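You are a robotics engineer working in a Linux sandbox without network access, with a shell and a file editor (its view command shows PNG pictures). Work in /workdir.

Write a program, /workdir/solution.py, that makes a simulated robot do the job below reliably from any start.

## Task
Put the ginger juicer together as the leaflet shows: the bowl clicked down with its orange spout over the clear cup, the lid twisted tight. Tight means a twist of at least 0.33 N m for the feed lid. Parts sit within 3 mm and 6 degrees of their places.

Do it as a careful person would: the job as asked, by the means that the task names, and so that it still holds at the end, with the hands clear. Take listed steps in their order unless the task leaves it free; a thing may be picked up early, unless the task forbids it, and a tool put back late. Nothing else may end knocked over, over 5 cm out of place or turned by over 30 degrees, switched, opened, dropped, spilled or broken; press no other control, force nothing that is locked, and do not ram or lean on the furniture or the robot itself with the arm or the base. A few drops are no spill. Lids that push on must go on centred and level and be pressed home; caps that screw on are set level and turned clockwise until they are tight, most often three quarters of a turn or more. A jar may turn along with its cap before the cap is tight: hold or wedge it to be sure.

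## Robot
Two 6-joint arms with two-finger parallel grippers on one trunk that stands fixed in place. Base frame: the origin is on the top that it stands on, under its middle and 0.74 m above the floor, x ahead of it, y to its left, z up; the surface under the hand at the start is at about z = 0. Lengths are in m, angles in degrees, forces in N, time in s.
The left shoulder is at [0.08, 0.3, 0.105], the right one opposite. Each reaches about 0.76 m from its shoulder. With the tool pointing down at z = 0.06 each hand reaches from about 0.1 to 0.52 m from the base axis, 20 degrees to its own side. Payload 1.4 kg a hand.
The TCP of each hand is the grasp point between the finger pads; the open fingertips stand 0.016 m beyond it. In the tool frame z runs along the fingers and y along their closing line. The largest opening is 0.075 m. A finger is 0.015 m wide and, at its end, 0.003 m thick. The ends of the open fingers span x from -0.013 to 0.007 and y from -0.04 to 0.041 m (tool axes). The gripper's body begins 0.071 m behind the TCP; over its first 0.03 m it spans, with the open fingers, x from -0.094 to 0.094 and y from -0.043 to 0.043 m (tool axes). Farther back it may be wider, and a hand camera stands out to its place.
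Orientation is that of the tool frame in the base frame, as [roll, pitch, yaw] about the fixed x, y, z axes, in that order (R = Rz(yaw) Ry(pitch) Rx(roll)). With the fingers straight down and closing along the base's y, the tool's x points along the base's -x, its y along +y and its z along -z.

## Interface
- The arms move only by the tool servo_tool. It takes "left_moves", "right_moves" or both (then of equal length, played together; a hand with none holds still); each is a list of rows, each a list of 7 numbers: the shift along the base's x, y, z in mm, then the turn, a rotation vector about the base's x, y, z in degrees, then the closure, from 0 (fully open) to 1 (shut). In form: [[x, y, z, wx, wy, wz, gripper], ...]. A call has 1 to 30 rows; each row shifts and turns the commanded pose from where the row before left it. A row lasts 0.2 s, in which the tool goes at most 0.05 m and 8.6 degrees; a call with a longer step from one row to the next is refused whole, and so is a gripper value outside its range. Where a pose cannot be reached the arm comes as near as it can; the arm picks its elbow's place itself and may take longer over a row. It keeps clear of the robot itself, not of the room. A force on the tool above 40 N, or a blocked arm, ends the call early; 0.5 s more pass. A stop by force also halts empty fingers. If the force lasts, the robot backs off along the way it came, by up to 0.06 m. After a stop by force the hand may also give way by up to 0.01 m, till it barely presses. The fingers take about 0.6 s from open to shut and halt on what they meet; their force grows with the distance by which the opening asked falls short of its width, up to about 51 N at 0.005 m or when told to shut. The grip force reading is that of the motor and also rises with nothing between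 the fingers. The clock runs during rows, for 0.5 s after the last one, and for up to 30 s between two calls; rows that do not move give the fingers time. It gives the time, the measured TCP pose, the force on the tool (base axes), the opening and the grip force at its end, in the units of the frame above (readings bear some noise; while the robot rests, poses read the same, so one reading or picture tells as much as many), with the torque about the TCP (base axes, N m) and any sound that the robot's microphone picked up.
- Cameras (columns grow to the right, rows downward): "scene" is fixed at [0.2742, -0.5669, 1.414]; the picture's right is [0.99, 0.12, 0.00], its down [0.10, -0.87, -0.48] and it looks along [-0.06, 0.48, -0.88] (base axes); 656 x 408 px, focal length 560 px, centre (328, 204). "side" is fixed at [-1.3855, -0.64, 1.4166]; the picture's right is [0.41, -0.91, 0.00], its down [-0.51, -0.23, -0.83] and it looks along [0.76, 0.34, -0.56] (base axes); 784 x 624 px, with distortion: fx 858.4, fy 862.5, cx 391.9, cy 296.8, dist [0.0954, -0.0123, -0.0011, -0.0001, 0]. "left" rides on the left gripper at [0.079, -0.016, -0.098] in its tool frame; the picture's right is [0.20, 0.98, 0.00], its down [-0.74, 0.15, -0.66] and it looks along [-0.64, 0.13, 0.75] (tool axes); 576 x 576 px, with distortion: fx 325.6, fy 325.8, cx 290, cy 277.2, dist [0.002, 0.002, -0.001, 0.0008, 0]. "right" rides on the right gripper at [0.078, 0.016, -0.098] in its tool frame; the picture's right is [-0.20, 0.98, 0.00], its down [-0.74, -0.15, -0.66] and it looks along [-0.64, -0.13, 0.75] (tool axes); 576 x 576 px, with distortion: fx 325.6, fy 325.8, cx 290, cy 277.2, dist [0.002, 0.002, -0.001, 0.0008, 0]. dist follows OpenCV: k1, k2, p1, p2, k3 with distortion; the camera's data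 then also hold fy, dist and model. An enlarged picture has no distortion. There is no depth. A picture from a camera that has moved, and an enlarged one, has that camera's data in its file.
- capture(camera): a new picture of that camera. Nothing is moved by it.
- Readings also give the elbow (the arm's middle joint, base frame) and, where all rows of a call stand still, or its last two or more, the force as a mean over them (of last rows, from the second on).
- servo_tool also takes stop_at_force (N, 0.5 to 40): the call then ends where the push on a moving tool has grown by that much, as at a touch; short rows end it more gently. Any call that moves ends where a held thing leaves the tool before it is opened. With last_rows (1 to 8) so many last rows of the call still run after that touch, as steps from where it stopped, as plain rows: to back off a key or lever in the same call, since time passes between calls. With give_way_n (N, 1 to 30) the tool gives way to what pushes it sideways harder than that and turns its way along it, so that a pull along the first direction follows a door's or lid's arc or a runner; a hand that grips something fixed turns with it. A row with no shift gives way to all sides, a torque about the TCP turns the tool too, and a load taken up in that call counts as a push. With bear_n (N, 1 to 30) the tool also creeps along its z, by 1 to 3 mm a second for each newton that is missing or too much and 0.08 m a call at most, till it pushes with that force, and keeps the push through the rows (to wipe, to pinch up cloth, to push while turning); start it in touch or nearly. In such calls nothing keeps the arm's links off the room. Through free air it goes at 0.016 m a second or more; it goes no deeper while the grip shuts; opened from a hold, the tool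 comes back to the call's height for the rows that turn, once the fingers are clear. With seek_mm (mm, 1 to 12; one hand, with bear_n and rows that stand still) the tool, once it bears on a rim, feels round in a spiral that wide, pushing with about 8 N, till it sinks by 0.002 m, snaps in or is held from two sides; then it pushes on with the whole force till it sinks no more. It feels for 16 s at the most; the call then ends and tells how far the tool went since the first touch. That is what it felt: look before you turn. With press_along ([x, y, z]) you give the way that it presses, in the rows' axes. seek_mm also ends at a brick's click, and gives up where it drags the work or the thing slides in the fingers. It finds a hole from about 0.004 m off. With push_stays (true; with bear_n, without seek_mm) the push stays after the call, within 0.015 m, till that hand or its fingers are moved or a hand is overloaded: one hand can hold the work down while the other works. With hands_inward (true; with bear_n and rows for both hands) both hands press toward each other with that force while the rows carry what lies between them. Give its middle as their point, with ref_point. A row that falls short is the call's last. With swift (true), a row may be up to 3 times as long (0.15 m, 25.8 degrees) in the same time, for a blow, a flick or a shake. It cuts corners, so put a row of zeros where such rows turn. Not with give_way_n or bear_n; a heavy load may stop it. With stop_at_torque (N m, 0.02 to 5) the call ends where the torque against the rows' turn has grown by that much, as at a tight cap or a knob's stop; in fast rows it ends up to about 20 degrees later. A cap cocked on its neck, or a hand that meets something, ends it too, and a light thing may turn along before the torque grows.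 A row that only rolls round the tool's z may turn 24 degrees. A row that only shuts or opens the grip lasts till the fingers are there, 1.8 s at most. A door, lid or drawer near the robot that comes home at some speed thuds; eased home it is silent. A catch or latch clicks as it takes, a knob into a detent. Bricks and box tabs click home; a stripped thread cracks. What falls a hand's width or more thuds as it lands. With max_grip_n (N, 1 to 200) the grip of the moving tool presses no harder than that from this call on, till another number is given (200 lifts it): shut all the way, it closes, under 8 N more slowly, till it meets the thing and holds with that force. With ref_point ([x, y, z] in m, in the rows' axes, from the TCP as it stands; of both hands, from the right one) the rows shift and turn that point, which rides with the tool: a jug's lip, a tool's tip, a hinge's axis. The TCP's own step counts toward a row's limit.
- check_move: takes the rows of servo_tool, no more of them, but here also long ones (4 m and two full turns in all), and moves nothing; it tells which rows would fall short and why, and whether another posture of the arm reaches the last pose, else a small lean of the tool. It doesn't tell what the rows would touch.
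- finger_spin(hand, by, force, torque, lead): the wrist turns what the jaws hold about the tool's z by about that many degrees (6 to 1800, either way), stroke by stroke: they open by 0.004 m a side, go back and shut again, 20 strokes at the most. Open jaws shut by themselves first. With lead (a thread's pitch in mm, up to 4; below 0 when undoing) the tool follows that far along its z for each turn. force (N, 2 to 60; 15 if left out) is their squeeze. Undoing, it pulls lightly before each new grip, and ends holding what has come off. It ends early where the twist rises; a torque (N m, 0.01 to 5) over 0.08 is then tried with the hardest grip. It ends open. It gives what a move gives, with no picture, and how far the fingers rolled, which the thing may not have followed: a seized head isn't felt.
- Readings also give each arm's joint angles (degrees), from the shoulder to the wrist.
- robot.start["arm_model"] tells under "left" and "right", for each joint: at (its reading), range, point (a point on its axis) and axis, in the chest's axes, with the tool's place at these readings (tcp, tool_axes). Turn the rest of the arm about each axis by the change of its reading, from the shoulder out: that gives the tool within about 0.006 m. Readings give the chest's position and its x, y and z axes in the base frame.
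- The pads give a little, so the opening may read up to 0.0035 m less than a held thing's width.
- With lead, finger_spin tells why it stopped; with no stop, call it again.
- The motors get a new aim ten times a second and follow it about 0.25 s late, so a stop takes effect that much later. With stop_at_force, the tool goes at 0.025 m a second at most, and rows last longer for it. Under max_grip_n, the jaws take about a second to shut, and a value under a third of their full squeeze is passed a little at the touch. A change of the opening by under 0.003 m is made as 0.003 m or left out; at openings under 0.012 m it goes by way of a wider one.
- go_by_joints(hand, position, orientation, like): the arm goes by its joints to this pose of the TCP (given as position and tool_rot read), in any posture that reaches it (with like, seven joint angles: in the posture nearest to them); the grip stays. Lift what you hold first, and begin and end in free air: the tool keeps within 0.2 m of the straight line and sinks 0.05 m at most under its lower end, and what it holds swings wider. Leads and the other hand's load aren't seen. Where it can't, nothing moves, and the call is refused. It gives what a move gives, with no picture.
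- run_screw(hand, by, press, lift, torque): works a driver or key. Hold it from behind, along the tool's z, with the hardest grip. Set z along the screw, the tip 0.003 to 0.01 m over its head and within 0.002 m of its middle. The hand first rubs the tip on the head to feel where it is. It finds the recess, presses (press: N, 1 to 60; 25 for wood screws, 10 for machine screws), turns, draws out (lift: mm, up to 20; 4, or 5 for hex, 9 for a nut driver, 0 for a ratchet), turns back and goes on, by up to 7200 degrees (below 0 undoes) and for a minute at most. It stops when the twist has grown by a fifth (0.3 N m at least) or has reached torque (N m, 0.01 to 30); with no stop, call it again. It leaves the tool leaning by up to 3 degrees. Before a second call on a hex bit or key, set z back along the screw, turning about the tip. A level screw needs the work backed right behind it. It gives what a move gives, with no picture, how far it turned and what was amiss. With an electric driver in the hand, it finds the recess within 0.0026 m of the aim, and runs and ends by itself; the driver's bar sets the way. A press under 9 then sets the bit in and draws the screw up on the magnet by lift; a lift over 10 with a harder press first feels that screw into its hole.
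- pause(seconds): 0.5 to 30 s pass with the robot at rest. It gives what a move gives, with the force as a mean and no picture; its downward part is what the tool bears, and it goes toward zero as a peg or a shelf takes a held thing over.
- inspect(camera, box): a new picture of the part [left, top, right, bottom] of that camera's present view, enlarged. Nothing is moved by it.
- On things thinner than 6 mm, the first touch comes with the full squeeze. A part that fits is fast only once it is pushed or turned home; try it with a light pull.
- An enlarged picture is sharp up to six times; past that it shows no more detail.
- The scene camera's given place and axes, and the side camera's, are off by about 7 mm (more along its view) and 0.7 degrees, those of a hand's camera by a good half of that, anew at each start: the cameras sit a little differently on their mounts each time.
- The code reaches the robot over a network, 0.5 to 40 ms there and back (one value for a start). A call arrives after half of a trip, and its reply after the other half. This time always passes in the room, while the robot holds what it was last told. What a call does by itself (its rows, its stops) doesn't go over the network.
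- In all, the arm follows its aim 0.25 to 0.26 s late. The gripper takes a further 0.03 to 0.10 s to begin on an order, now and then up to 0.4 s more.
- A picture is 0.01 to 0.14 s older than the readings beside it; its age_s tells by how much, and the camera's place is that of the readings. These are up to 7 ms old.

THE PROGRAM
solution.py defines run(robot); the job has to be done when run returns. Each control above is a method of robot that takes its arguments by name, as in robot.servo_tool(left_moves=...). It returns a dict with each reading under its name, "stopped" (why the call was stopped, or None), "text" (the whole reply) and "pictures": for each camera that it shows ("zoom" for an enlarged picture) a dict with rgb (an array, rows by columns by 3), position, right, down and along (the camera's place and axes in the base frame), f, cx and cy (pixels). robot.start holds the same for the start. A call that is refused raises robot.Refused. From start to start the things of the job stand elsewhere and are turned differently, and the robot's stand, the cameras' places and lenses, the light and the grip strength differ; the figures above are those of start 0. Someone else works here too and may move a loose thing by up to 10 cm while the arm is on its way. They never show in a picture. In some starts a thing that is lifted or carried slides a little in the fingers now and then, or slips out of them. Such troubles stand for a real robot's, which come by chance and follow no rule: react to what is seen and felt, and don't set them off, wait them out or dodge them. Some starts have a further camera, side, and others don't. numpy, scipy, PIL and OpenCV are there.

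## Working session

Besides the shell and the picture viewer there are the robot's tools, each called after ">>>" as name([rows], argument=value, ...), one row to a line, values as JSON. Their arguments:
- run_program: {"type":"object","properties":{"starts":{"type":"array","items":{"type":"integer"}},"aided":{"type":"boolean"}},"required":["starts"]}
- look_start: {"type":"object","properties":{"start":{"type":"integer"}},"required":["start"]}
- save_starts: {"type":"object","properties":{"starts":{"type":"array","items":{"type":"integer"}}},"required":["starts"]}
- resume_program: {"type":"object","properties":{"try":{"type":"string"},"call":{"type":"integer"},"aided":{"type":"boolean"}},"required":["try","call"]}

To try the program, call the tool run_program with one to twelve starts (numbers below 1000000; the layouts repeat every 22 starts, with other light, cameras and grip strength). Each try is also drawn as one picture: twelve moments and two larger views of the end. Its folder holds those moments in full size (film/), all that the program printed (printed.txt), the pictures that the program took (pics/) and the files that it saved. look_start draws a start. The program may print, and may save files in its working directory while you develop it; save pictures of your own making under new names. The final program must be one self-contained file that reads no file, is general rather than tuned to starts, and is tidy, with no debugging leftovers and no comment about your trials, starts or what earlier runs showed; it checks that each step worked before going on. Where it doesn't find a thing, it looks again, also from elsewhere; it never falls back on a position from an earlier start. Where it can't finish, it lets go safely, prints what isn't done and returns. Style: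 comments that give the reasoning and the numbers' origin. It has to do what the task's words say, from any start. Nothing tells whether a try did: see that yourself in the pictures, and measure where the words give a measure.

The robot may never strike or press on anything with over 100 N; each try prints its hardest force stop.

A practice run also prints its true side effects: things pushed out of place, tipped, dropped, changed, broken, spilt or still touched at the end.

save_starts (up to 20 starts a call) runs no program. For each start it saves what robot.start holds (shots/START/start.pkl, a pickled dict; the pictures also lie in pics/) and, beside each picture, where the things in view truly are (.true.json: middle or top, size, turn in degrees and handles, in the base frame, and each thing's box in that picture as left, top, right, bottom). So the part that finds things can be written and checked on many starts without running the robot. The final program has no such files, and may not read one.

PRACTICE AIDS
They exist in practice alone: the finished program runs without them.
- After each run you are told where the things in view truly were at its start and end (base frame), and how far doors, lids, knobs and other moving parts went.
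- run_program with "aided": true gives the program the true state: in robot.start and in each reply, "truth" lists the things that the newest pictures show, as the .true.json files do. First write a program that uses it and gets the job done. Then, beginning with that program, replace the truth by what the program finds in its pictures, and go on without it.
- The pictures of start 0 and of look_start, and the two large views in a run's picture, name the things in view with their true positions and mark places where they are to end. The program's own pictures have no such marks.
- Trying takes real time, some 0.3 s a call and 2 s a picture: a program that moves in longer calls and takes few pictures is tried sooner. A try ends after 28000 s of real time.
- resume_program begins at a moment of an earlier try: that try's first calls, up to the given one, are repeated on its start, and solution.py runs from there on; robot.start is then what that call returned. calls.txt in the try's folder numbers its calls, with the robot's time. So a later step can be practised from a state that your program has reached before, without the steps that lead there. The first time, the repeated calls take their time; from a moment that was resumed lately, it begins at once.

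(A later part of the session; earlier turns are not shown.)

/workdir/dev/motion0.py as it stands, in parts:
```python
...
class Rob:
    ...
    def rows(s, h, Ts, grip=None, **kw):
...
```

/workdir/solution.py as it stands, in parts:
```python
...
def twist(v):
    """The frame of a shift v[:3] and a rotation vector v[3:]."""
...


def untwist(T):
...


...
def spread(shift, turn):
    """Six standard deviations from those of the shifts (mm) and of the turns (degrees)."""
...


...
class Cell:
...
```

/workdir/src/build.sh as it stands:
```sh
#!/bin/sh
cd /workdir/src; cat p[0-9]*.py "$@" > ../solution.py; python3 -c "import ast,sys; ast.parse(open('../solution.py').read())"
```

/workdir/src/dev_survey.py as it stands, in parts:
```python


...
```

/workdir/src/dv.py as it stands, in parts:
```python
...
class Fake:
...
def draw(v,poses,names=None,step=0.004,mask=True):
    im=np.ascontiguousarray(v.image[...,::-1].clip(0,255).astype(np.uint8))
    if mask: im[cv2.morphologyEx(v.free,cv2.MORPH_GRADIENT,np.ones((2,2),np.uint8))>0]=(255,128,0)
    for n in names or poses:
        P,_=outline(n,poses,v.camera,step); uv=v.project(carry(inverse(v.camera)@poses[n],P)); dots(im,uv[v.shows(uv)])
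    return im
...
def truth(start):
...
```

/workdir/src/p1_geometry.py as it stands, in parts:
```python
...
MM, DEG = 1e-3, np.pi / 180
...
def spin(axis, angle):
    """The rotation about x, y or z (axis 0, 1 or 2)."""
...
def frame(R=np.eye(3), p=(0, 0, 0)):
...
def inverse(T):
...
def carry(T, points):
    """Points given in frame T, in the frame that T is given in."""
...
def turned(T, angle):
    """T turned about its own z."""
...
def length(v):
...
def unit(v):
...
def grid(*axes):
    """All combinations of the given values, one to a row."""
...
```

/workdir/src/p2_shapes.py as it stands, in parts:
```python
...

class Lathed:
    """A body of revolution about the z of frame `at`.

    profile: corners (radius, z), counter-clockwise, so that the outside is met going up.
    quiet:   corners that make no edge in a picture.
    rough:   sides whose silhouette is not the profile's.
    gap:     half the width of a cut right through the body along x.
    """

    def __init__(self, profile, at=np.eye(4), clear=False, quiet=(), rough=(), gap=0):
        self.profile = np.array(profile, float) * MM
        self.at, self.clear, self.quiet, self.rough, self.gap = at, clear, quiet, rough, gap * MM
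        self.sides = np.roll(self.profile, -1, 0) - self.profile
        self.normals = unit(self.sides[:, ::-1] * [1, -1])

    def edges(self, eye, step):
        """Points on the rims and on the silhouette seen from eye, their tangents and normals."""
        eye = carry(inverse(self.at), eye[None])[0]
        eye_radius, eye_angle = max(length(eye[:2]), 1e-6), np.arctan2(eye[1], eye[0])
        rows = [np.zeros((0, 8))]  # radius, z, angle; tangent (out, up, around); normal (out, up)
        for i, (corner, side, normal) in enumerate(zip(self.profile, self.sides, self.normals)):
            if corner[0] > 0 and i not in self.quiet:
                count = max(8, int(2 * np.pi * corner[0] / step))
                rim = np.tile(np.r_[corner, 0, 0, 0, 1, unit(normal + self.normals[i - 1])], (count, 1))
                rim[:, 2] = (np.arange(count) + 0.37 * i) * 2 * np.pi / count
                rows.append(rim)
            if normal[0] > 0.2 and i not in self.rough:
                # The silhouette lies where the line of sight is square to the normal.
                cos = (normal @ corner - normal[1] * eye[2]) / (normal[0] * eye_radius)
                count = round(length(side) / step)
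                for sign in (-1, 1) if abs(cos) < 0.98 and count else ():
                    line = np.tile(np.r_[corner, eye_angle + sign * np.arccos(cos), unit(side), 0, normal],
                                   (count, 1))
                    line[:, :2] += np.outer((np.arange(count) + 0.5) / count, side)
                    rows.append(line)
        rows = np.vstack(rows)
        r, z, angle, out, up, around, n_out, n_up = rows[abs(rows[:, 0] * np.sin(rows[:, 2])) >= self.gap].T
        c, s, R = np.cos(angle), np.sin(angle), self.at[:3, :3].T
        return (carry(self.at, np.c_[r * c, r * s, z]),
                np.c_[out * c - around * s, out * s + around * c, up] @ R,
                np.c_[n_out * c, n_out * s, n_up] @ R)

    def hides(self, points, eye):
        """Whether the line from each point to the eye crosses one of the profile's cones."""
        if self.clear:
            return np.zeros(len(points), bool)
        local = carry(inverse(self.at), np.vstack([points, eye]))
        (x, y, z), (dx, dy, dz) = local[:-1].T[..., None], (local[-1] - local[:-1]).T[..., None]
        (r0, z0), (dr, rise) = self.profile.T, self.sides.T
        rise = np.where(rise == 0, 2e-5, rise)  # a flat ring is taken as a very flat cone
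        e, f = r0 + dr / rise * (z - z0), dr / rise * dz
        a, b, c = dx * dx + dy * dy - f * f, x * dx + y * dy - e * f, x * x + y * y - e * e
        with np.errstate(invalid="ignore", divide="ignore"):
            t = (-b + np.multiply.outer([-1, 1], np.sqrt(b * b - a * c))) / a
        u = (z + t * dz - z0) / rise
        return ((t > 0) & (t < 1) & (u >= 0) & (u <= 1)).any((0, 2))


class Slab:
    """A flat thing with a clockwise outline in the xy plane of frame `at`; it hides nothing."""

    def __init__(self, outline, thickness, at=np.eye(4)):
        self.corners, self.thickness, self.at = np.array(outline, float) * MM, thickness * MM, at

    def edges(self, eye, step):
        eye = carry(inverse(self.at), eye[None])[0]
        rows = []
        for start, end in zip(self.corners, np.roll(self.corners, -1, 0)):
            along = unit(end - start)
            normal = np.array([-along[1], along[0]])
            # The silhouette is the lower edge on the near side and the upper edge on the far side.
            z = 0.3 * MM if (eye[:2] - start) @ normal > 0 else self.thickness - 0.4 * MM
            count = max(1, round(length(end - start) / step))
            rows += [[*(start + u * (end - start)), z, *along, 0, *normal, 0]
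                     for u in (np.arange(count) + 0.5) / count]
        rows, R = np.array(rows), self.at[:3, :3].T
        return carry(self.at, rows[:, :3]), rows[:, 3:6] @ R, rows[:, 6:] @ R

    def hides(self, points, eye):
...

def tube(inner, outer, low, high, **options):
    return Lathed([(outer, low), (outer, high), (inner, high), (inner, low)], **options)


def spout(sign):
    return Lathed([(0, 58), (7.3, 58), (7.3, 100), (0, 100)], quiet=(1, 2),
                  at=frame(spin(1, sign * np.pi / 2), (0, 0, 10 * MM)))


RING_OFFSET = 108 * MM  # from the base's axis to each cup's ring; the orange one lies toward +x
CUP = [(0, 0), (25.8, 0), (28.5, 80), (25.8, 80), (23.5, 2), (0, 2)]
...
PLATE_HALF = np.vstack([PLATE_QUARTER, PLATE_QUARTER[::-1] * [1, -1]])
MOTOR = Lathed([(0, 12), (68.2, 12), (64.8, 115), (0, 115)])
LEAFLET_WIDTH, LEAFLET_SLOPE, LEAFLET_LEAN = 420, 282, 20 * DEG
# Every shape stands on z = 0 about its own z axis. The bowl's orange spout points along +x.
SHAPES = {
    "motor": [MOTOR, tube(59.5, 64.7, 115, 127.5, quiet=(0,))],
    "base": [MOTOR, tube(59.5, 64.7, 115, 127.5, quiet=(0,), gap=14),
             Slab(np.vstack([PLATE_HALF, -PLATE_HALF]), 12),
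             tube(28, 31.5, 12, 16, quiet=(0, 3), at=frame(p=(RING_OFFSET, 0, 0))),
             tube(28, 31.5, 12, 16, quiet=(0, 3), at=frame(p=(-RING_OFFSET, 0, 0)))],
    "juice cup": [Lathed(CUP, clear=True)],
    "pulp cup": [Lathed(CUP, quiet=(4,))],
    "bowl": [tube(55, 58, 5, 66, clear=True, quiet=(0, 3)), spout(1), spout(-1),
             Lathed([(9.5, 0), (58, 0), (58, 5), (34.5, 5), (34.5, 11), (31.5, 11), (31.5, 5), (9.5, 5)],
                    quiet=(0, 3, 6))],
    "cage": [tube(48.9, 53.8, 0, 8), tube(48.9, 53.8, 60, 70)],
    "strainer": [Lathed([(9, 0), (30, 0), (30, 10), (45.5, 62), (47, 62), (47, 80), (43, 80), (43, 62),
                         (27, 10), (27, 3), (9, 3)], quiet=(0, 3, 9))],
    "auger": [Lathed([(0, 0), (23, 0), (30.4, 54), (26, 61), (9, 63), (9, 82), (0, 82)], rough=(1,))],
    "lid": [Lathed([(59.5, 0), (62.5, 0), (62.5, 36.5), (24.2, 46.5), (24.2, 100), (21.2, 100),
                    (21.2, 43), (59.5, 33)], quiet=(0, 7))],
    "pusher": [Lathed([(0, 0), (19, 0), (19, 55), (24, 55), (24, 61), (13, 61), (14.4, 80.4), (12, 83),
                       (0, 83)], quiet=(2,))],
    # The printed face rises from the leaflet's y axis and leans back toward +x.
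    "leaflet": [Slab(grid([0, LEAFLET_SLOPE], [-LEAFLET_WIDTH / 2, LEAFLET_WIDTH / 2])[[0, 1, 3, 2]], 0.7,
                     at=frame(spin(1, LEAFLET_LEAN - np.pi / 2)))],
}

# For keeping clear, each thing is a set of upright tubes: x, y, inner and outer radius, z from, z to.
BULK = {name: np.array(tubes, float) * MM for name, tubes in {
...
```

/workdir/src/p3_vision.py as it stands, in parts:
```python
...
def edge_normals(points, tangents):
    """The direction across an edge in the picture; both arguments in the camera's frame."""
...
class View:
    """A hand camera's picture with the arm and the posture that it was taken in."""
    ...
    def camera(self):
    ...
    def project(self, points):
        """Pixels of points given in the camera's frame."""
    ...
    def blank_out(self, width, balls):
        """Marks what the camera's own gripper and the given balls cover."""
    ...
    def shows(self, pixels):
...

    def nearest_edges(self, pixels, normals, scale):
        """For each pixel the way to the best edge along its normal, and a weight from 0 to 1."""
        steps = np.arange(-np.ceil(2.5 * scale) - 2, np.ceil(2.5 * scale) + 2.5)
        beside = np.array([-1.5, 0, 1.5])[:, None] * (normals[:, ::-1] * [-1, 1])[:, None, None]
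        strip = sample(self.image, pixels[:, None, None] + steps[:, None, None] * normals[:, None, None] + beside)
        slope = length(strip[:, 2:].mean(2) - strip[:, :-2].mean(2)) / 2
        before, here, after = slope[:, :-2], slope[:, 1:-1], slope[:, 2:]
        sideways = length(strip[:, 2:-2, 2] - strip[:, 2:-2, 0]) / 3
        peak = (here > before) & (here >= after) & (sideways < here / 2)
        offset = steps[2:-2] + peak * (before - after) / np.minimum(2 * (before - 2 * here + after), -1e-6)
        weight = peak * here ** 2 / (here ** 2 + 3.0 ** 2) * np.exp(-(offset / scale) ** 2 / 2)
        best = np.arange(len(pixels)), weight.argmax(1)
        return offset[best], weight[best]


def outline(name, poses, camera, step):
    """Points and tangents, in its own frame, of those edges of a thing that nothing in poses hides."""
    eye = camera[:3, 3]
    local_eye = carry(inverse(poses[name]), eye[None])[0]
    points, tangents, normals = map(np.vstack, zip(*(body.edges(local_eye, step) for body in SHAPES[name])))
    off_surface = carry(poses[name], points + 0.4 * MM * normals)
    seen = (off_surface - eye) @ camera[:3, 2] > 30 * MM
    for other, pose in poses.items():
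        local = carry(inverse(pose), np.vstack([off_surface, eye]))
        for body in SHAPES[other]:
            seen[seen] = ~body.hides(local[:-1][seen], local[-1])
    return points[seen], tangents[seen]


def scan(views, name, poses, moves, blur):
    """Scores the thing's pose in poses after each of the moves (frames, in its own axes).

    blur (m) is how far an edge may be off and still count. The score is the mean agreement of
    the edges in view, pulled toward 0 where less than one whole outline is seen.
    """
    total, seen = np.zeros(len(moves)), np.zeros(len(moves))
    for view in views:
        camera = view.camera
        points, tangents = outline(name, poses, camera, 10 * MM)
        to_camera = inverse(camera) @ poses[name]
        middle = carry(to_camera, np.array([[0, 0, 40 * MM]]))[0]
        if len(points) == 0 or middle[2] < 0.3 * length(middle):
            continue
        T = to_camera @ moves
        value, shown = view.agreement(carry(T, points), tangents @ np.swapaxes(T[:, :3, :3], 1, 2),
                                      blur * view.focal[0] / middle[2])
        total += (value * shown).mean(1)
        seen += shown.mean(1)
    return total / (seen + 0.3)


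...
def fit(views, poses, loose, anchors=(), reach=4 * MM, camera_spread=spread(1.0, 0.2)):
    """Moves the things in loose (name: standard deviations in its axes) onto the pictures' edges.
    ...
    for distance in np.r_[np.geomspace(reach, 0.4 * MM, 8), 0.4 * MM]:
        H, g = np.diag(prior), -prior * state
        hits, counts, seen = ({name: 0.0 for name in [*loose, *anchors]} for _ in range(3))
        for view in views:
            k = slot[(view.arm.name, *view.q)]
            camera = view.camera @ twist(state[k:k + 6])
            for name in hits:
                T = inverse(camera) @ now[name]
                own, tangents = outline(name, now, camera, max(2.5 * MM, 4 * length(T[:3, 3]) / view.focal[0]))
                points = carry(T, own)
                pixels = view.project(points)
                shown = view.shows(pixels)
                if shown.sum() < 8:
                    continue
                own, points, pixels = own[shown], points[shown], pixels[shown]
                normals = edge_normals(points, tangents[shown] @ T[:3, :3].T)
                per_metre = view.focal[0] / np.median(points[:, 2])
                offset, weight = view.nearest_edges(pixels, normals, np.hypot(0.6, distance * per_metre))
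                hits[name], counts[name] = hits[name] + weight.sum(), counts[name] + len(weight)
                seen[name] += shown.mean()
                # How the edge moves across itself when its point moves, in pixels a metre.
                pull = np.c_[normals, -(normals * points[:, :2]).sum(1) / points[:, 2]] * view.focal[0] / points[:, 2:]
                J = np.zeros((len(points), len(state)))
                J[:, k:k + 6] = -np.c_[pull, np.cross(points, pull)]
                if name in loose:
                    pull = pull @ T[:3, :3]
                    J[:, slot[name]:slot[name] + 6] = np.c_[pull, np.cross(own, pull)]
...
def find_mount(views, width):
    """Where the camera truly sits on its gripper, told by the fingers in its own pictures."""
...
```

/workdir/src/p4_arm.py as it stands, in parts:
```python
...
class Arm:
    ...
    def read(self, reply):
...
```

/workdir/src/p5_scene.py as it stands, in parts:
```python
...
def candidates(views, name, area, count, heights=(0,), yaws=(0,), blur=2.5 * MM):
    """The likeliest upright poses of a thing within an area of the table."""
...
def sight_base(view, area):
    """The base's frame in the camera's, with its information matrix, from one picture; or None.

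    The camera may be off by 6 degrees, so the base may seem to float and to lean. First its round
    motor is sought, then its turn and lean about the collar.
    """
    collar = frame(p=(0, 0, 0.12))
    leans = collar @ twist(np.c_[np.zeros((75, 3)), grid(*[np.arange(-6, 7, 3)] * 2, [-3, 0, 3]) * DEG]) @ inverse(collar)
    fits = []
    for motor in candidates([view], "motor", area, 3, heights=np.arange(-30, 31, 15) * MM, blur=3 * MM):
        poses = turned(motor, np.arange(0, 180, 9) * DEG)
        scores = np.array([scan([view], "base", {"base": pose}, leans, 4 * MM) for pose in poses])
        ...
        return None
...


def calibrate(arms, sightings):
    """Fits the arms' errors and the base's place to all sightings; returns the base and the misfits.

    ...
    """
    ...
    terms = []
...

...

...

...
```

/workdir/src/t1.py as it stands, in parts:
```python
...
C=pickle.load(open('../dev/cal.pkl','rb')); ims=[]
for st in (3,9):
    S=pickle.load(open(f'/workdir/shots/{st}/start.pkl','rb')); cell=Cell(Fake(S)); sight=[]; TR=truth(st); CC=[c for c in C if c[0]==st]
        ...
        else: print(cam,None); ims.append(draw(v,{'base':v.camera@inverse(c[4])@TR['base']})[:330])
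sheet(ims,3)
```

View /tmp/a.png

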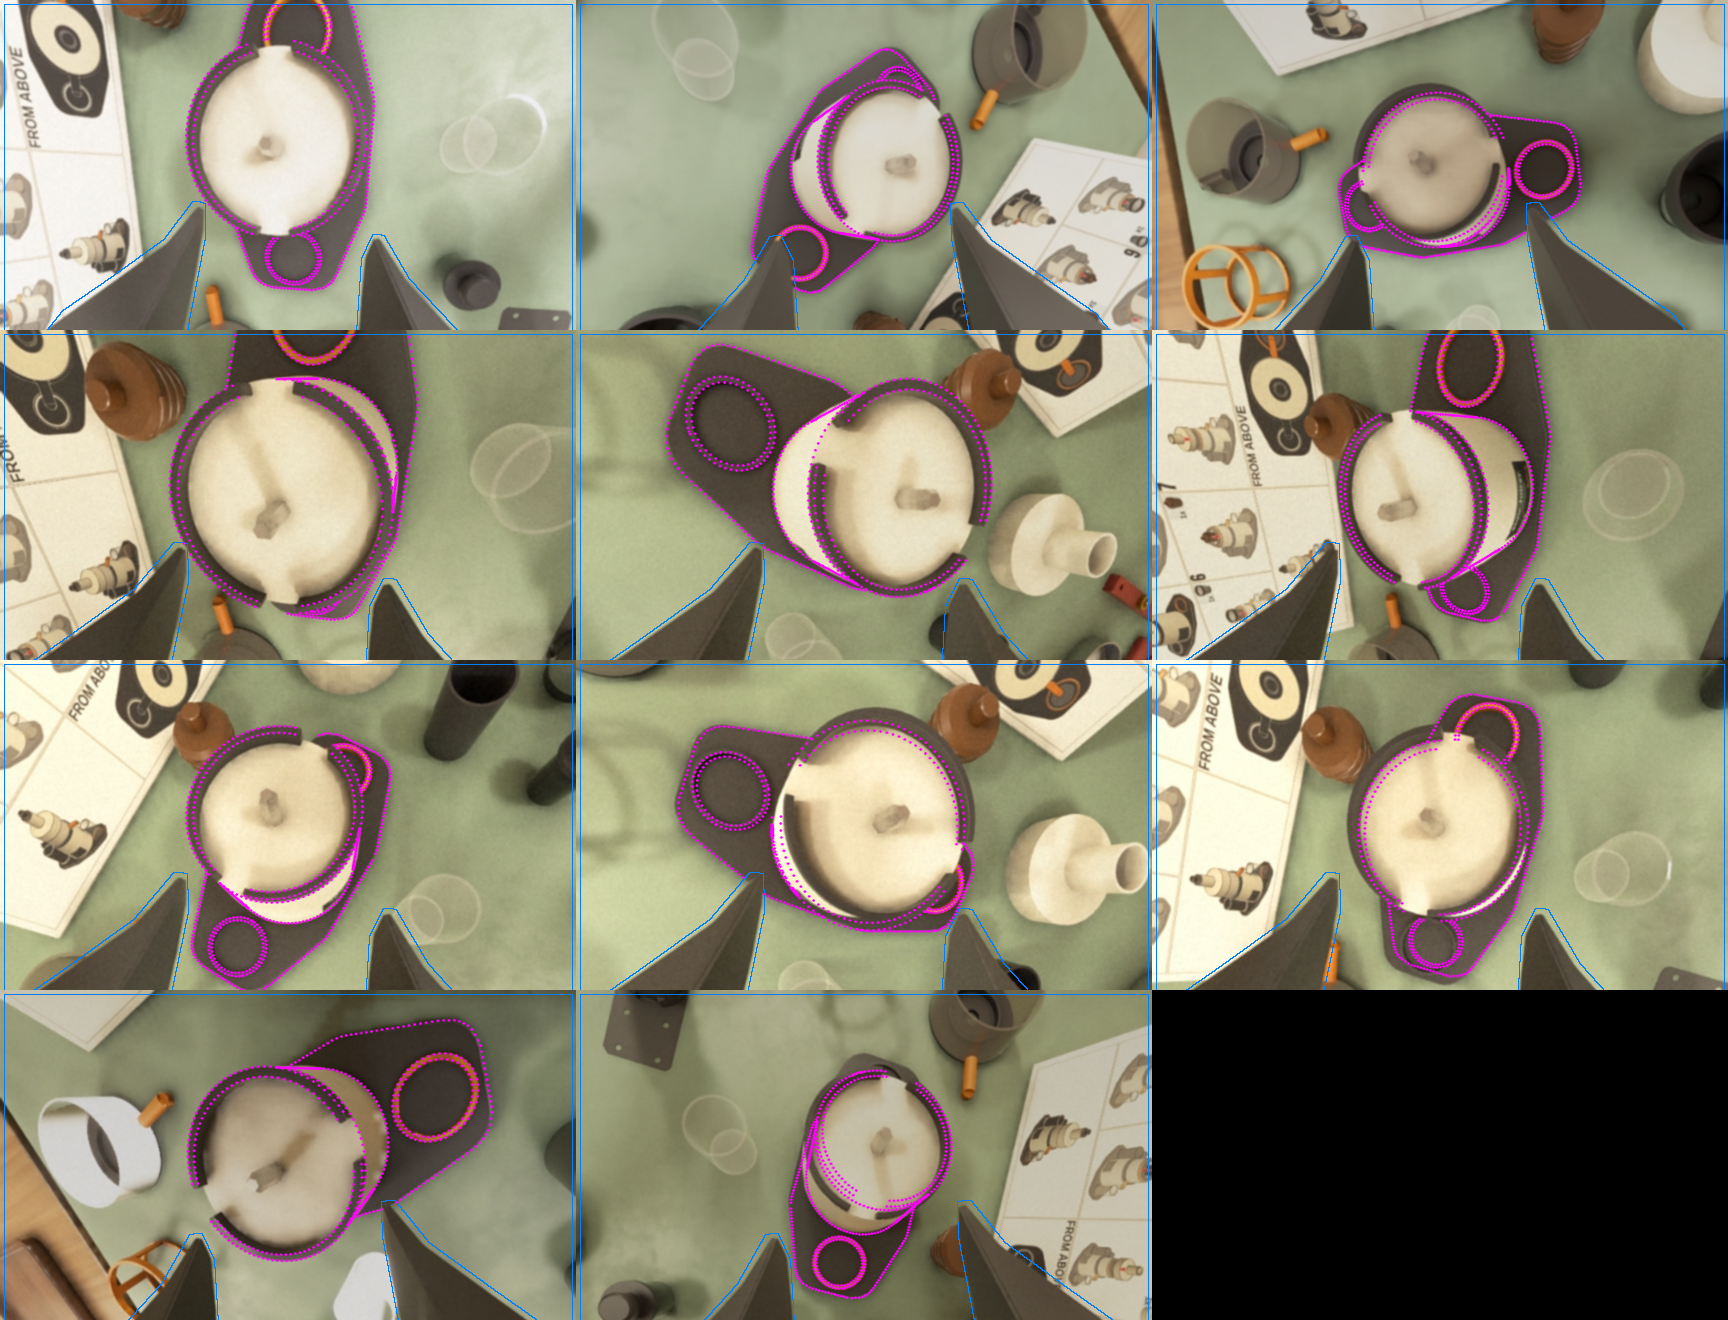

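```bash
cd /workdir/src; python3 - <<'EOF'
s=open('p2_shapes.py').read()
s=s.replace('''class Lathed:
    """A body of revolution about the z of frame `at`.

''','''# A tint weighs red, green and blue so that a body comes out higher than what lies behind it.
DARK, PALE, RUDDY, CLEAR = (-1, -1, -1), (1, 0, 0), (1, -1, 0), (0, 0, 0)


class Lathed:
    """A body of revolution about the z of frame `at`.

''')
s=s.replace('''profile, at=np.eye(4), clear=False, quiet=(), rough=(), gap=0):''','''profile, tint, at=np.eye(4), quiet=(), rough=(), gap=0):''')
s=s.replace('''self.at, self.clear, self.quiet, self.rough, self.gap = at, clear, quiet''','''self.tint, self.at, self.quiet, self.rough, self.gap = tint, at, quiet''')
s=s.replace('''        """Points on the rims and on the silhouette seen from eye, their tangents and normals."""''','''        """Points on the rims and flanks seen from eye: place, tangent, normal, whether on the silhouette."""''')
s=s.replace('''[np.zeros((0, 8))]  # radius, z, angle; tangent (out, up, around); normal (out, up)''','''[np.zeros((0, 9))]  # radius, z, angle; tangent (out, up, around); normal (out, up); silhouette''')
s=s.replace('''unit(normal + self.normals[i - 1])], (count, 1))
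                rim[:, 2] = (np.arange(count) + 0.37 * i) * 2 * np.pi / count
''','''unit(normal + self.normals[i - 1]), 0], (count, 1))
                rim[:, 2] = (np.arange(count) + 0.37 * i) * 2 * np.pi / count
                to_eye = np.c_[eye_radius * np.cos(rim[:, 2] - eye_angle), np.full(count, eye[2])] - corner
                rim[:, 8] = (to_eye @ normal > 0) != (to_eye @ self.normals[i - 1] > 0)
''')
s=s.replace("unit(side), 0, normal],","unit(side), 0, normal, 1],")
s=s.replace('''        r, z, angle, out, up, around, n_out, n_up = rows[abs(rows[:, 0] * np.sin(rows[:, 2])) >= self.gap].T
''','''        rows = rows[abs(rows[:, 0] * np.sin(rows[:, 2])) >= self.gap]
        r, z, angle, out, up, around, n_out, n_up, silhouette = rows.T
''')
s=s.replace("np.c_[n_out * c, n_out * s, n_up] @ R)","np.c_[n_out * c, n_out * s, n_up] @ R, silhouette > 0)")
s=s.replace("if self.clear:","if self.tint == CLEAR:")
s=s.replace('''outline, thickness, at=np.eye(4)):
        self.corners, self.thickness, self.at = np.array(outline, float) * MM, thickness * MM, at''','''outline, thickness, tint, at=np.eye(4)):
        self.corners, self.thickness = np.array(outline, float) * MM, thickness * MM
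        self.tint, self.at = tint, at''')
s=s.replace('''            z = 0.3 * MM if (eye[:2] - start) @ normal > 0 else self.thickness - 0.4 * MM
''','''            z, up = (0.3 * MM, -1) if (eye[:2] - start) @ normal > 0 else (self.thickness - 0.4 * MM, 1)
''').replace("*along, 0, *normal, 0]","*along, 0, *normal, up]")
s=s.replace("rows[:, 3:6] @ R, rows[:, 6:] @ R","rows[:, 3:6] @ R, unit(rows[:, 6:]) @ R, np.ones(len(rows), bool)")
s=s.replace('''def tube(inner, outer, low, high, **options):
    return Lathed([(outer, low), (outer, high), (inner, high), (inner, low)], **options)''','''def tube(inner, outer, low, high, tint, **options):
    return Lathed([(outer, low), (outer, high), (inner, high), (inner, low)], tint, **options)''')
s=s.replace('''def spout(sign):
    return Lathed([(0, 58), (7.3, 58), (7.3, 100), (0, 100)], quiet''','''def spout(sign, tint):
    return Lathed([(0, 58), (7.3, 58), (7.3, 100), (0, 100)], tint, quiet''')
s=s.replace("(64.8, 115), (0, 115)])","(64.8, 115), (0, 115)], PALE, quiet=(2,))")
a=s.index('SHAPES = {'); b=s.index('# For keeping clear')
s=s[:a]+'''SHAPES = {
    "motor": [MOTOR, tube(59.5, 64.7, 115, 127.5, DARK)],
    "base": [MOTOR, tube(59.5, 64.7, 115, 127.5, DARK, gap=14),
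             Slab(np.vstack([PLATE_HALF, -PLATE_HALF]), 12, DARK),
             tube(28, 31.5, 12, 16, RUDDY, quiet=(0, 3), at=frame(p=(RING_OFFSET, 0, 0))),
             tube(28, 31.5, 12, 16, RUDDY, quiet=(0, 3), at=frame(p=(-RING_OFFSET, 0, 0)))],
    "juice cup": [Lathed(CUP, CLEAR)],
    "pulp cup": [Lathed(CUP, DARK, quiet=(4,))],
    "bowl": [tube(55, 58, 5, 66, CLEAR, quiet=(0, 3)), spout(1, RUDDY), spout(-1, DARK),
             Lathed([(9.5, 0), (58, 0), (58, 5), (34.5, 5), (34.5, 11), (31.5, 11), (31.5, 5), (9.5, 5)],
                    DARK, quiet=(0, 3, 6))],
    "cage": [tube(48.9, 53.8, 0, 8, RUDDY), tube(48.9, 53.8, 60, 70, RUDDY)],
    "strainer": [Lathed([(9, 0), (30, 0), (30, 10), (45.5, 62), (47, 62), (47, 80), (43, 80), (43, 62),
                         (27, 10), (27, 3), (9, 3)], DARK, quiet=(0, 3, 9))],
    "auger": [Lathed([(0, 0), (23, 0), (30.4, 54), (26, 61), (9, 63), (9, 82), (0, 82)], RUDDY, rough=(1,))],
    "lid": [Lathed([(59.5, 0), (62.5, 0), (62.5, 36.5), (24.2, 46.5), (24.2, 100), (21.2, 100),
                    (21.2, 43), (59.5, 33)], PALE, quiet=(0, 7))],
    "pusher": [Lathed([(0, 0), (19, 0), (19, 55), (24, 55), (24, 61), (13, 61), (14.4, 80.4), (12, 83),
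                       (0, 83)], DARK, quiet=(2,))],
    # The printed face rises from the leaflet's y axis and leans back toward +x.
    "leaflet": [Slab(grid([0, LEAFLET_SLOPE], [-LEAFLET_WIDTH / 2, LEAFLET_WIDTH / 2])[[0, 1, 3, 2]], 0.7, PALE,
                     at=frame(spin(1, LEAFLET_LEAN - np.pi / 2)))],
}

'''+s[b:]
# both rings are looked at without a tint, so that the base fits either way round
s=s.replace("tube(28, 31.5, 12, 16, RUDDY, quiet","tube(28, 31.5, 12, 16, CLEAR, quiet")
open('p2_shapes.py','w').write(s)

s=open('p3_vision.py').read()
s=s.replace('''    def nearest_edges(self, pixels, normals, scale):
        """For each pixel the way to the best edge along its normal, and a weight from 0 to 1."""''','''    def nearest_edges(self, pixels, normals, tints, scale):
        """For each pixel the way to the best edge along its outward normal, and a weight from 0 to 1."""''')
s=s.replace('''        slope = length(strip[:, 2:].mean(2) - strip[:, :-2].mean(2)) / 2
''','''        change = (strip[:, 2:].mean(2) - strip[:, :-2].mean(2)) / 2
        slope = length(change)
''')
s=s.replace('''        weight = peak * here ** 2 / (here ** 2 + 3.0 ** 2) * np.exp(-(offset / scale) ** 2 / 2)
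''','''        # A solid body's silhouette is a strong edge at which its tint drops; this tells apart the
        # many close edges of rims. Other edges only have to stand above the grain.
        needed = np.where(tints.any(1), 7.0, 3.0)[:, None]
        weight = peak * here ** 2 / (here ** 2 + needed ** 2) * np.exp(-(offset / scale) ** 2 / 2)
        weight[(change[:, 1:-1] * tints[:, None]).sum(2) > 0] *= 0.1
''')
a=s.index('def outline('); b=s.index('def scan(')
s=s[:a]+'''def outline(name, poses, camera, step):
    """Those edges of a thing that nothing in poses hides, in its own frame.

    Gives points, tangents (turned so that edge_normals points out of the body), tints and worth.
    A crease within a solid body may show or not, as the light falls, and so is worth less.
    """
    eye = camera[:3, 3]
    local_eye = carry(inverse(poses[name]), eye[None])[0]
    edges = [body.edges(local_eye, step) for body in SHAPES[name]]
    points, tangents, normals, silhouette = map(np.concatenate, zip(*edges))
    tints = np.repeat([body.tint for body in SHAPES[name]], [len(edge[0]) for edge in edges], axis=0)
    worth = np.where(silhouette | ~tints.any(1), 1.0, 0.3)
    tangents[(np.cross(tangents, points - local_eye) * normals).sum(1) < 0] *= -1
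    off_surface = carry(poses[name], points + 0.4 * MM * normals)
    seen = (off_surface - eye) @ camera[:3, 2] > 30 * MM
    for other, pose in poses.items():
        local = carry(inverse(pose), np.vstack([off_surface, eye]))
        for body in SHAPES[other]:
            seen[seen] = ~body.hides(local[:-1][seen], local[-1])
    return points[seen], tangents[seen], (tints * silhouette[:, None])[seen], worth[seen]


'''+s[b:]
s=s.replace("points, tangents = outline(name, poses, camera, 10 * MM)","points, tangents, _, worth = outline(name, poses, camera, 10 * MM)")
s=s.replace('''        total += (value * shown).mean(1)
        seen += shown.mean(1)''','''        total += (value * shown) @ worth / worth.sum()
        seen += shown @ worth / worth.sum()''')
s=s.replace('''                own, tangents = outline(name, now, camera, max(2.5 * MM, 4 * length(T[:3, 3]) / view.focal[0]))
                points = carry(T, own)
                pixels = view.project(points)
                shown = view.shows(pixels)
                if shown.sum() < 8:
                    continue
                own, points, pixels = own[shown], points[shown], pixels[shown]
                normals = edge_normals(points, tangents[shown] @ T[:3, :3].T)
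''','''                edges = outline(name, now, camera, max(2.5 * MM, 4 * length(T[:3, 3]) / view.focal[0]))
                shown = view.shows(view.project(carry(T, edges[0])))
                if shown.sum() < 8:
                    continue
                own, tangents, tints, worth = (column[shown] for column in edges)
                points = carry(T, own)
                pixels, normals = view.project(points), edge_normals(points, tangents @ T[:3, :3].T)
''')
s=s.replace('''view.nearest_edges(pixels, normals, np.hypot(0.6, distance * per_metre))
                hits[name], counts[name] = hits[name] + weight.sum(), counts[name] + len(weight)''','''view.nearest_edges(pixels, normals, tints, np.hypot(0.6, distance * per_metre))
                weight *= worth
                hits[name], counts[name] = hits[name] + weight.sum(), counts[name] + worth.sum()''')
open('p3_vision.py','w').write(s)
s=open('dv.py').read().replace("P,_=outline","P,*_=outline"); open('dv.py','w').write(s)
EOF
./build.sh dev_survey.py; python3 t1.py
```

```text
left [ 0.4  0.6 -1.3  0.1  0.2  0.2] [0.3 0.2 0.6 0.1 0.2 0.2]
left None
left [ 0.   0.3 -0.6  0.   0.1 -0.1] [0.2 0.2 0.4 0.1 0.1 0.1]
left [ 0.3  1.  -1.5 -0.1  0.1  0.1] [0.3 0.3 0.4 0.1 0.1 0.1]
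left [-0.2  0.1 -0.   0.1  0.1  0.1] [0.3 0.3 0.4 0.2 0.2 0.2]
left [ 0.3  0.4 -0.9 -0.   0.1  0.1] [0.3 0.2 0.4 0.1 0.1 0.1]
right [-0.6  0.6 -0.9 -0.  -0.  -0.1] [0.2 0.2 0.4 0.1 0.1 0.1]
right None
right [-0.4  0.9 -1.  -0.   0.   0.1] [0.2 0.3 0.4 0.1 0.1 0.1]
right [-0.3  0.3 -1.  -0.   0.2 -0. ] [0.2 0.2 0.4 0.1 0.1 0.1]
right [-0.3  0.5 -0.6 -0.  -0.  -0.1] [0.2 0.2 0.3 0.1 0.1 0.1]
right [-0.6  0.6 -0.7  0.  -0.2 -0.3] [0.3 0.2 0.4 0.1 0.2 0.1]
left [-0.   0.8 -3.6  2.   1.2  0.2] [0.2 0.2 0.3 0.1 0.1 0.2]
left [ 0.   0.  -0.2 -0.   0.  -0. ] [0.1 0.2 0.3 0.1 0.1 0.1]
left [-0.   0.6 -0.6  0.1  0.1 -0. ] [0.2 0.2 0.3 0.1 0.1 0.1]
left [ 0.   0.3 -0.6  0.   0.1  0.2] [0.1 0.2 0.3 0.1 0.1 0.1]
left [-0.4  0.7 -2.   2.1 -0.9 -0.2] [0.1 0.2 0.4 0.2 0.1 0.1]
left [-0.8  0.6 -2.3  1.6 -1.5 -0.1] [0.2 0.2 0.4 0.2 0.2 0.1]
right [-0.2  0.5 -0.7 -0.1  0.   0.1] [0.1 0.2 0.3 0.1 0.1 0.1]
right [-0.3  0.7 -0.7 -0.  -0.1 -0.2] [0.3 0.2 0.3 0.1 0.1 0.1]
right [-0.1  0.4  0.   0.2  0.1 -0. ] [0.2 0.3 0.3 0.2 0.1 0.2]
right [-0.2  0.9 -0.9 -0.   0.1  0.2] [0.2 0.3 0.3 0.1 0.1 0.1]
right [-0.2 -0.  -0.2 -0.1  0.   0.2] [0.3 0.3 0.4 0.1 0.2 0.2]
right [ 0.   0.3 -0.4  0.1  0.  -0.1] [0.2 0.2 0.4 0.1 0.1 0.2]
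```

```bash
cd /workdir/src; cat > t3.py <<'EOF'
from dv import *
import solution
C=pickle.load(open('../dev/cal.pkl','rb')); rng=np.random.default_rng(0); res=[]
t=time.time()
for st in (3,9,10):
    S=pickle.load(open(f'/workdir/shots/{st}/start.pkl','rb')); cell=Cell(Fake(S)); TR=truth(st); CC=[c for c in C if c[0]==st]
    for arm in cell.arms:
        arm.window=View(S['pictures'][arm.name],arm); arm.mount=find_mount([arm.window],.075)
    L=pickle.load(open(f'/workdir/runs/005_start{st}/log.pkl','rb'))
    for (tag,cam,box,r,state),c in list(zip(L,CC))[::3]:
        arm=cell.arms[cam=='right']; arm.read(state); v=View(r['pictures'][cam],arm); v.blank_out(.075,np.zeros((0,4)))
        T0=v.camera@inverse(c[4])@TR['base']; row=[]
        f0=fit([v],{'base':T0},{'base':spread(30,6)},reach=1*MM,camera_spread=spread(0,0))
        for k in range(5):
            T=T0@frame(p=(0,0,.1))@twist(rng.normal(size=6)*spread((2,2,6),2))@frame(p=(0,0,-.1))
            f=fit([v],{'base':T},{'base':spread(30,6)},reach=8*MM,camera_spread=spread(0,0))
            e=length(untwist(inverse(f0.poses['base'])@f.poses['base'])/spread(1,.3)); row.append((f.support['base']/f0.support['base'],e))
        res.append((f0.support['base'],row))
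print(np.sort([r[0] for r in res]).round(2)); R=np.array([r[1] for r in res]).reshape(-1,2); bad=R[:,1]>2
print('bad',bad.mean(),np.sort(R[bad,0]).round(2),time.time()-t)
EOF
python3 t3.py
python3 - <<'EOF'
s=open('/workdir/src/p3_vision.py').read()
s=s.replace('''        best = np.arange(len(pixels)), weight.argmax(1)
        return offset[best], weight[best]''','''        return (offset * weight ** 2).sum(1) / ((weight ** 2).sum(1) + 1e-9), weight.max(1)''')
open('/workdir/src/p3_vision.py','w').write(s)
EOF
./build.sh dev_survey.py; python3 t3.py
```

```text
[0.57 0.6  0.6  0.61 0.63 0.63 0.63 0.64 0.65 0.65 0.65 0.65 0.66 0.66 0.66 0.66 0.66 0.67 0.67 0.67 0.67 0.67 0.68 0.68 0.68 0.68 0.68 0.68 0.68 0.69 0.69 0.69 0.7  0.71 0.71 0.72]
bad 0.03888888888888889 [0.66 0.66 0.68 0.75 0.76 0.8  0.85] 10.363748550415039
[0.57 0.6  0.6  0.61 0.63 0.63 0.63 0.64 0.65 0.65 0.65 0.65 0.66 0.66 0.66 0.66 0.66 0.67 0.67 0.67 0.67 0.68 0.68 0.68 0.68 0.68 0.68 0.68 0.68 0.69 0.69 0.69 0.7  0.71 0.71 0.72]
bad 0.016666666666666666 [0.64 0.68 0.69] 10.853493928909302
```

```bash
cd /workdir/src; python3 - <<'EOF'
s=open('p5_scene.py').read()
a=s.index('    fits = []\n'); b=s.index('def calibrate')
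s=s[:a]+'''
    def refined(pose):
        return fit([view], {"base": pose}, {"base": spread(30, 6)}, reach=8 * MM, camera_spread=spread(0, 0))

    def merit(result):
        return result.support["base"] * min(result.seen["base"], 0.6)

    fits = []
    for motor in candidates([view], "motor", area, 3, heights=np.arange(-30, 31, 15) * MM, blur=3 * MM):
        poses = turned(motor, np.arange(0, 180, 9) * DEG)
        scores = np.array([scan([view], "base", {"base": pose}, leans, 4 * MM) for pose in poses])
        k, m = np.unravel_index(scores.argmax(), scores.shape)
        fits.append(refined(poses[k] @ leans[m]))
    if not fits:
        return None
    # A fit can catch on the wrong one of two close rims; nudging it shakes it loose.
    for nudge in np.vstack([np.eye(6)[2:5], -np.eye(6)[2:5]]) * spread(12, 4):
        fits.append(refined(max(fits, key=merit).poses["base"] @ collar @ twist(nudge) @ inverse(collar)))
    best = max(fits, key=merit)
    if best.support["base"] < 0.52 or best.seen["base"] < 0.5:  # true fits reach 0.57, false ones 0.5
        return None
    return inverse(view.camera) @ best.poses["base"], best.information["base"]


'''+s[b:]
open('p5_scene.py','w').write(s)
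EOF
./build.sh dev_survey.py; sed -i 's/^sheet(ims,3)/if ims: sheet(ims,3)/; s/for st in (3,9)/for st in (3,9,10)/; s/\[::3\]/[::2]/' t1.py; time python3 t1.py | awk '{print}' | cut -c1-50 | paste - - -
```

```text
left [ 0.4  0.6 -1.3  0.1  0.2  0.2] [0.3 0.2 0.6 	left None	left [ 0.1  0.8 -1.  -0.1  0.1  0.1] [0.2 0.3 0.4 
left [ 0.   0.3 -0.6  0.   0.1 -0.1] [0.2 0.2 0.4 	left [-0.1 -0.1 -0.2 -0.1  0.1 -0.1] [0.2 0.2 0.3 	left [-0.2  0.2 -0.6 -0.   0.  -0. ] [0.1 0.2 0.2 
left [-0.2  0.1 -0.   0.1  0.1  0.1] [0.3 0.3 0.4 	left [ 0.6  0.2  2.6  2.  -0.2 -0. ] [0.2 0.2 0.3 	left [ 0.   0.2 -0.2  0.   0.1  0.1] [0.2 0.2 0.4 
right [-0.6  0.6 -0.9 -0.  -0.  -0.1] [0.2 0.2 0.4	right [-0.2  0.3 -0.7  0.  -0.1 -0.2] [0.2 0.2 0.4	right [ 0.   0.  -0.2 -0.  -0.   0.1] [0.2 0.3 0.3
right [-0.4  0.9 -1.  -0.   0.   0.1] [0.2 0.3 0.3	right [-0.1  0.1 -0.2  0.1 -0.   0. ] [0.2 0.3 0.4	right [-0.4  0.2 -0.7 -0.  -0.1  0. ] [0.3 0.2 0.4
right [-0.3  0.5 -0.6 -0.  -0.  -0.1] [0.2 0.2 0.3	right [-0.4  1.1 -0.9 -0.3 -0.   0.1] [0.2 0.3 0.2	right [-0.5  0.9 -0.8 -0.1 -0.1 -0.2] [0.2 0.3 0.3
left [ 0.2  0.7 -0.7  0.2 -0.  -0.2] [0.2 0.2 0.3 	left [ 0.   0.1 -0.2  0.   0.   0. ] [0.2 0.3 0.3 	left [-0.   0.6 -0.4 -0.   0.1  0.3] [0.1 0.2 0.2 
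left [ 0.   0.6 -0.6  0.1  0.1 -0. ] [0.2 0.2 0.3 	left [ 0.1  0.5 -0.5  0.   0.  -0.1] [0.1 0.2 0.3 	left [ 0.   0.5 -0.5  0.1  0.   0.1] [0.1 0.2 0.3 
left [-0.   0.2 -0.5  0.   0.   0.1] [0.1 0.2 0.3 	left [ 0.4  0.2 -0.4 -0.  -0.   0.4] [0.2 0.2 0.3 	left [ 0.   0.6 -0.4  0.1  0.  -0. ] [0.1 0.2 0.3 
right [-0.2  0.5 -0.7 -0.1  0.   0.1] [0.1 0.2 0.3	right [-0.3  0.1 -0.1  0.   0.1  0.1] [0.3 0.2 0.4	right [-0.2  0.7 -0.9  0.   0.2  0.1] [0.2 0.2 0.4
right [-0.   0.4  0.1  0.2  0.1 -0.1] [0.2 0.3 0.3	right [-0.4  0.7 -0.7  0.1 -0.1 -0.1] [0.3 0.2 0.3	right [-0.1  1.2 -0.8 -0.2 -0.1 -0.1] [0.2 0.3 0.2
right [-0.2 -0.  -0.2 -0.1  0.   0.2] [0.3 0.3 0.4	right [-0.2  0.1 -0.5 -0.1 -0.  -0.1] [0.2 0.2 0.3	right [-0.1  0.1  0.   0.1  0.1 -0. ] [0.2 0.2 0.3
left [ 0.3  0.6 -0.8  0.1  0.2  0.1] [0.4 0.2 0.5 	left [ 0.   0.1 -0.5  0.  -0.  -0. ] [0.2 0.2 0.3 	left [ 0.1  0.6 -0.7 -0.2  0.1  0.2] [0.2 0.3 0.3 
left [ 0.1  0.4 -1.  -0.  -0.  -0.1] [0.2 0.2 0.4 	left [-0.  -0.1 -0.2 -0.1  0.1 -0.1] [0.2 0.3 0.3 	left [-0.1  0.  -0.5 -0.1  0.   0. ] [0.1 0.2 0.2 
left [-0.1  0.   0.  -0.   0.1  0. ] [0.3 0.3 0.5 	left [-0.1  0.1 -0.6  0.  -0.   0.1] [0.1 0.2 0.3 	left [-0.   0.3 -0.6 -0.1  0.  -0.1] [0.2 0.2 0.3 
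right [-0.4  0.4 -0.6 -0.  -0.  -0.1] [0.2 0.2 0.3	right [-0.3  0.3 -0.5 -0.1 -0.  -0.1] [0.2 0.2 0.4	right [-0.3  0.  -0.1 -0.   0.1  0. ] [0.2 0.3 0.3
right [-0.1  0.7 -0.9 -0.1  0.1  0.2] [0.2 0.3 0.4	right [-0.1  0.1 -0.1  0.   0.1 -0. ] [0.1 0.3 0.4	right [-0.2  0.2 -0.5 -0.  -0.1 -0.1] [0.4 0.2 0.5
right [-0.2  0.2 -0.6 -0.1 -0.1 -0.1] [0.2 0.2 0.3	right [-0.2  0.9 -0.9 -0.3 -0.   0.1] [0.1 0.3 0.2	right [-0.5  0.9 -0.9 -0.1 -0.1 -0.1] [0.2 0.3 0.3
real	1m50.824s
user	1m51.821s
sys	0m1.012s
```

>>> run_program(starts=[0,5], aided=true)

```text
start 0: the program crashed; ended at 12 s after 4 calls; force stops 0; side effects: none; picture: runs/008_start0/film.png
truly, at the start (base frame, m): pulp cup middle [0.168, -0.106, 0.04], turned -41.0 degrees; juice cup middle [0.204, 0.24, 0.04], turned -98.0 degrees; wiper cage middle [0.204, 0.394, 0.035], turned 160.0 degrees; cone strainer middle [0.285, -0.097, 0.04], turned -77.0 degrees; juicer auger middle [0.467, 0.026, 0.041], turned -99.0 degrees; juicer pusher middle [0.103, 0.055, 0.042], turned 109.0 degrees; juicer bowl middle [0.432, 0.357, 0.033], turned -88.0 degrees; feed lid middle [0.489, -0.185, 0.05], turned 1.0 degrees; cross bar middle [0.44, -0.42, 0.012], turned -87.0 degrees; juicer base middle [0.33, 0.145, 0.076], turned -90.0 degrees; drip pan middle [0.281, -0.396, 0.015], turned -65.0 degrees; juicer leaflet middle [0.619, 0.145, 0.133], turned -90.0 degrees; honey press frame middle [0.33, -0.605, 0.08], turned -90.0 degrees; spindle rest middle [0.462, -0.635, 0.02], turned -90.0 degrees; honey press leaflet middle [0.619, -0.605, 0.133], turned -90.0 degrees
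truly, at the end (base frame, m): pulp cup middle [0.168, -0.106, 0.04], turned -41.0 degrees; juice cup middle [0.204, 0.24, 0.04], turned -98.0 degrees; wiper cage middle [0.204, 0.394, 0.035], turned 160.0 degrees; cone strainer middle [0.285, -0.097, 0.04], turned -77.0 degrees; juicer auger middle [0.467, 0.026, 0.041], turned -99.0 degrees; juicer pusher middle [0.103, 0.055, 0.042], turned 109.0 degrees; juicer bowl middle [0.432, 0.357, 0.033], turned -88.0 degrees; feed lid middle [0.489, -0.185, 0.05], turned 1.0 degrees; juicer base middle [0.33, 0.145, 0.076], turned -90.0 degrees; drip pan middle [0.281, -0.396, 0.015], turned -65.0 degrees; juicer leaflet middle [0.619, 0.145, 0.133], turned -90.0 degrees; honey press frame middle [0.33, -0.605, 0.08], turned -90.0 degrees; cross bar middle [0.44, -0.42, 0.012], turned -87.0 degrees; spindle rest middle [0.462, -0.635, 0.02], turned -90.0 degrees
Traceback (most recent call last):
  File "solution.py", line 1094, in run
    cell.survey()
    ~~~~~~~~~~~^^
  File "solution.py", line 1055, in survey
    own.append(self.look_over(arm, target + 0.06 * UP, views))
               ~~~~~~~~~~~~~~^^^^^^^^^^^^^^^^^^^^^^^^^^^^^^^^
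  File "solution.py", line 1021, in look_over
    self.go_to_best(arm, postures, gain / max(gain.max(initial=0), 1) + novelty / (50 * DEG))
    ~~~~~~~~~~~~~~~^^^^^^^^^^^^^^^^^^^^^^^^^^^^^^^^^^^^^^^^^^^^^^^^^^^^^^^^^^^^^^^^^^^^^^^^^^
  File "solution.py", line 1010, in go_to_best
    raise Trouble(f"no place for the {arm.name} camera to look from")
<run_path>.Trouble: no place for the left camera to look from

start 5: the program crashed; ended at 11 s after 4 calls; force stops 0; side effects: none; picture: runs/008_start5/film.png
truly, at the start (base frame, m): pulp cup middle [0.157, -0.205, 0.04], turned 40.0 degrees; juice cup middle [0.136, -0.051, 0.04], turned -126.0 degrees; wiper cage middle [0.126, 0.155, 0.035], turned 133.0 degrees; cone strainer middle [0.209, -0.314, 0.04], turned -83.0 degrees; juicer auger middle [0.463, -0.031, 0.041], turned 9.0 degrees; juicer pusher middle [0.127, 0.036, 0.042], turned -6.0 degrees; juicer bowl middle [0.388, 0.182, 0.033], turned -87.0 degrees; feed lid middle [0.409, -0.356, 0.05], turned 129.0 degrees; juicer base middle [0.33, -0.055, 0.076], turned -90.0 degrees; juicer leaflet middle [0.619, -0.055, 0.133], turned -90.0 degrees; drip pan middle [0.281, -0.596, 0.015], turned -65.0 degrees; cross bar middle [0.44, -0.62, 0.012], turned -87.0 degrees; walnut tray middle [0.22, 0.6, 0.014], turned -90.0 degrees
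truly, at the end (base frame, m): pulp cup middle [0.157, -0.205, 0.04], turned 40.0 degrees; juice cup middle [0.136, -0.051, 0.04], turned -126.0 degrees; wiper cage middle [0.126, 0.155, 0.035], turned 133.0 degrees; cone strainer middle [0.209, -0.314, 0.04], turned -83.0 degrees; juicer auger middle [0.463, -0.031, 0.041], turned 9.0 degrees; juicer pusher middle [0.127, 0.036, 0.042], turned -6.0 degrees; juicer bowl middle [0.388, 0.182, 0.033], turned -87.0 degrees; feed lid middle [0.409, -0.356, 0.05], turned 129.0 degrees; drip pan middle [0.281, -0.596, 0.015], turned -65.0 degrees; juicer base middle [0.33, -0.055, 0.076], turned -90.0 degrees; cross bar middle [0.44, -0.62, 0.012], turned -87.0 degrees; walnut tray middle [0.22, 0.6, 0.014], turned -90.0 degrees
Traceback (most recent call last):
  File "solution.py", line 1094, in run
    cell.survey()
    ~~~~~~~~~~~^^
  File "solution.py", line 1055, in survey
    own.append(self.look_over(arm, target + 0.06 * UP, views))
               ~~~~~~~~~~~~~~^^^^^^^^^^^^^^^^^^^^^^^^^^^^^^^^
  File "solution.py", line 1021, in look_over
    self.go_to_best(arm, postures, gain / max(gain.max(initial=0), 1) + novelty / (50 * DEG))
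    ~~~~~~~~~~~~~~~^^^^^^^^^^^^^^^^^^^^^^^^^^^^^^^^^^^^^^^^^^^^^^^^^^^^^^^^^^^^^^^^^^^^^^^^^^
  File "solution.py", line 1010, in go_to_best
    raise Trouble(f"no place for the {arm.name} camera to look from")
<run_path>.Trouble: no place for the left camera to look from
```

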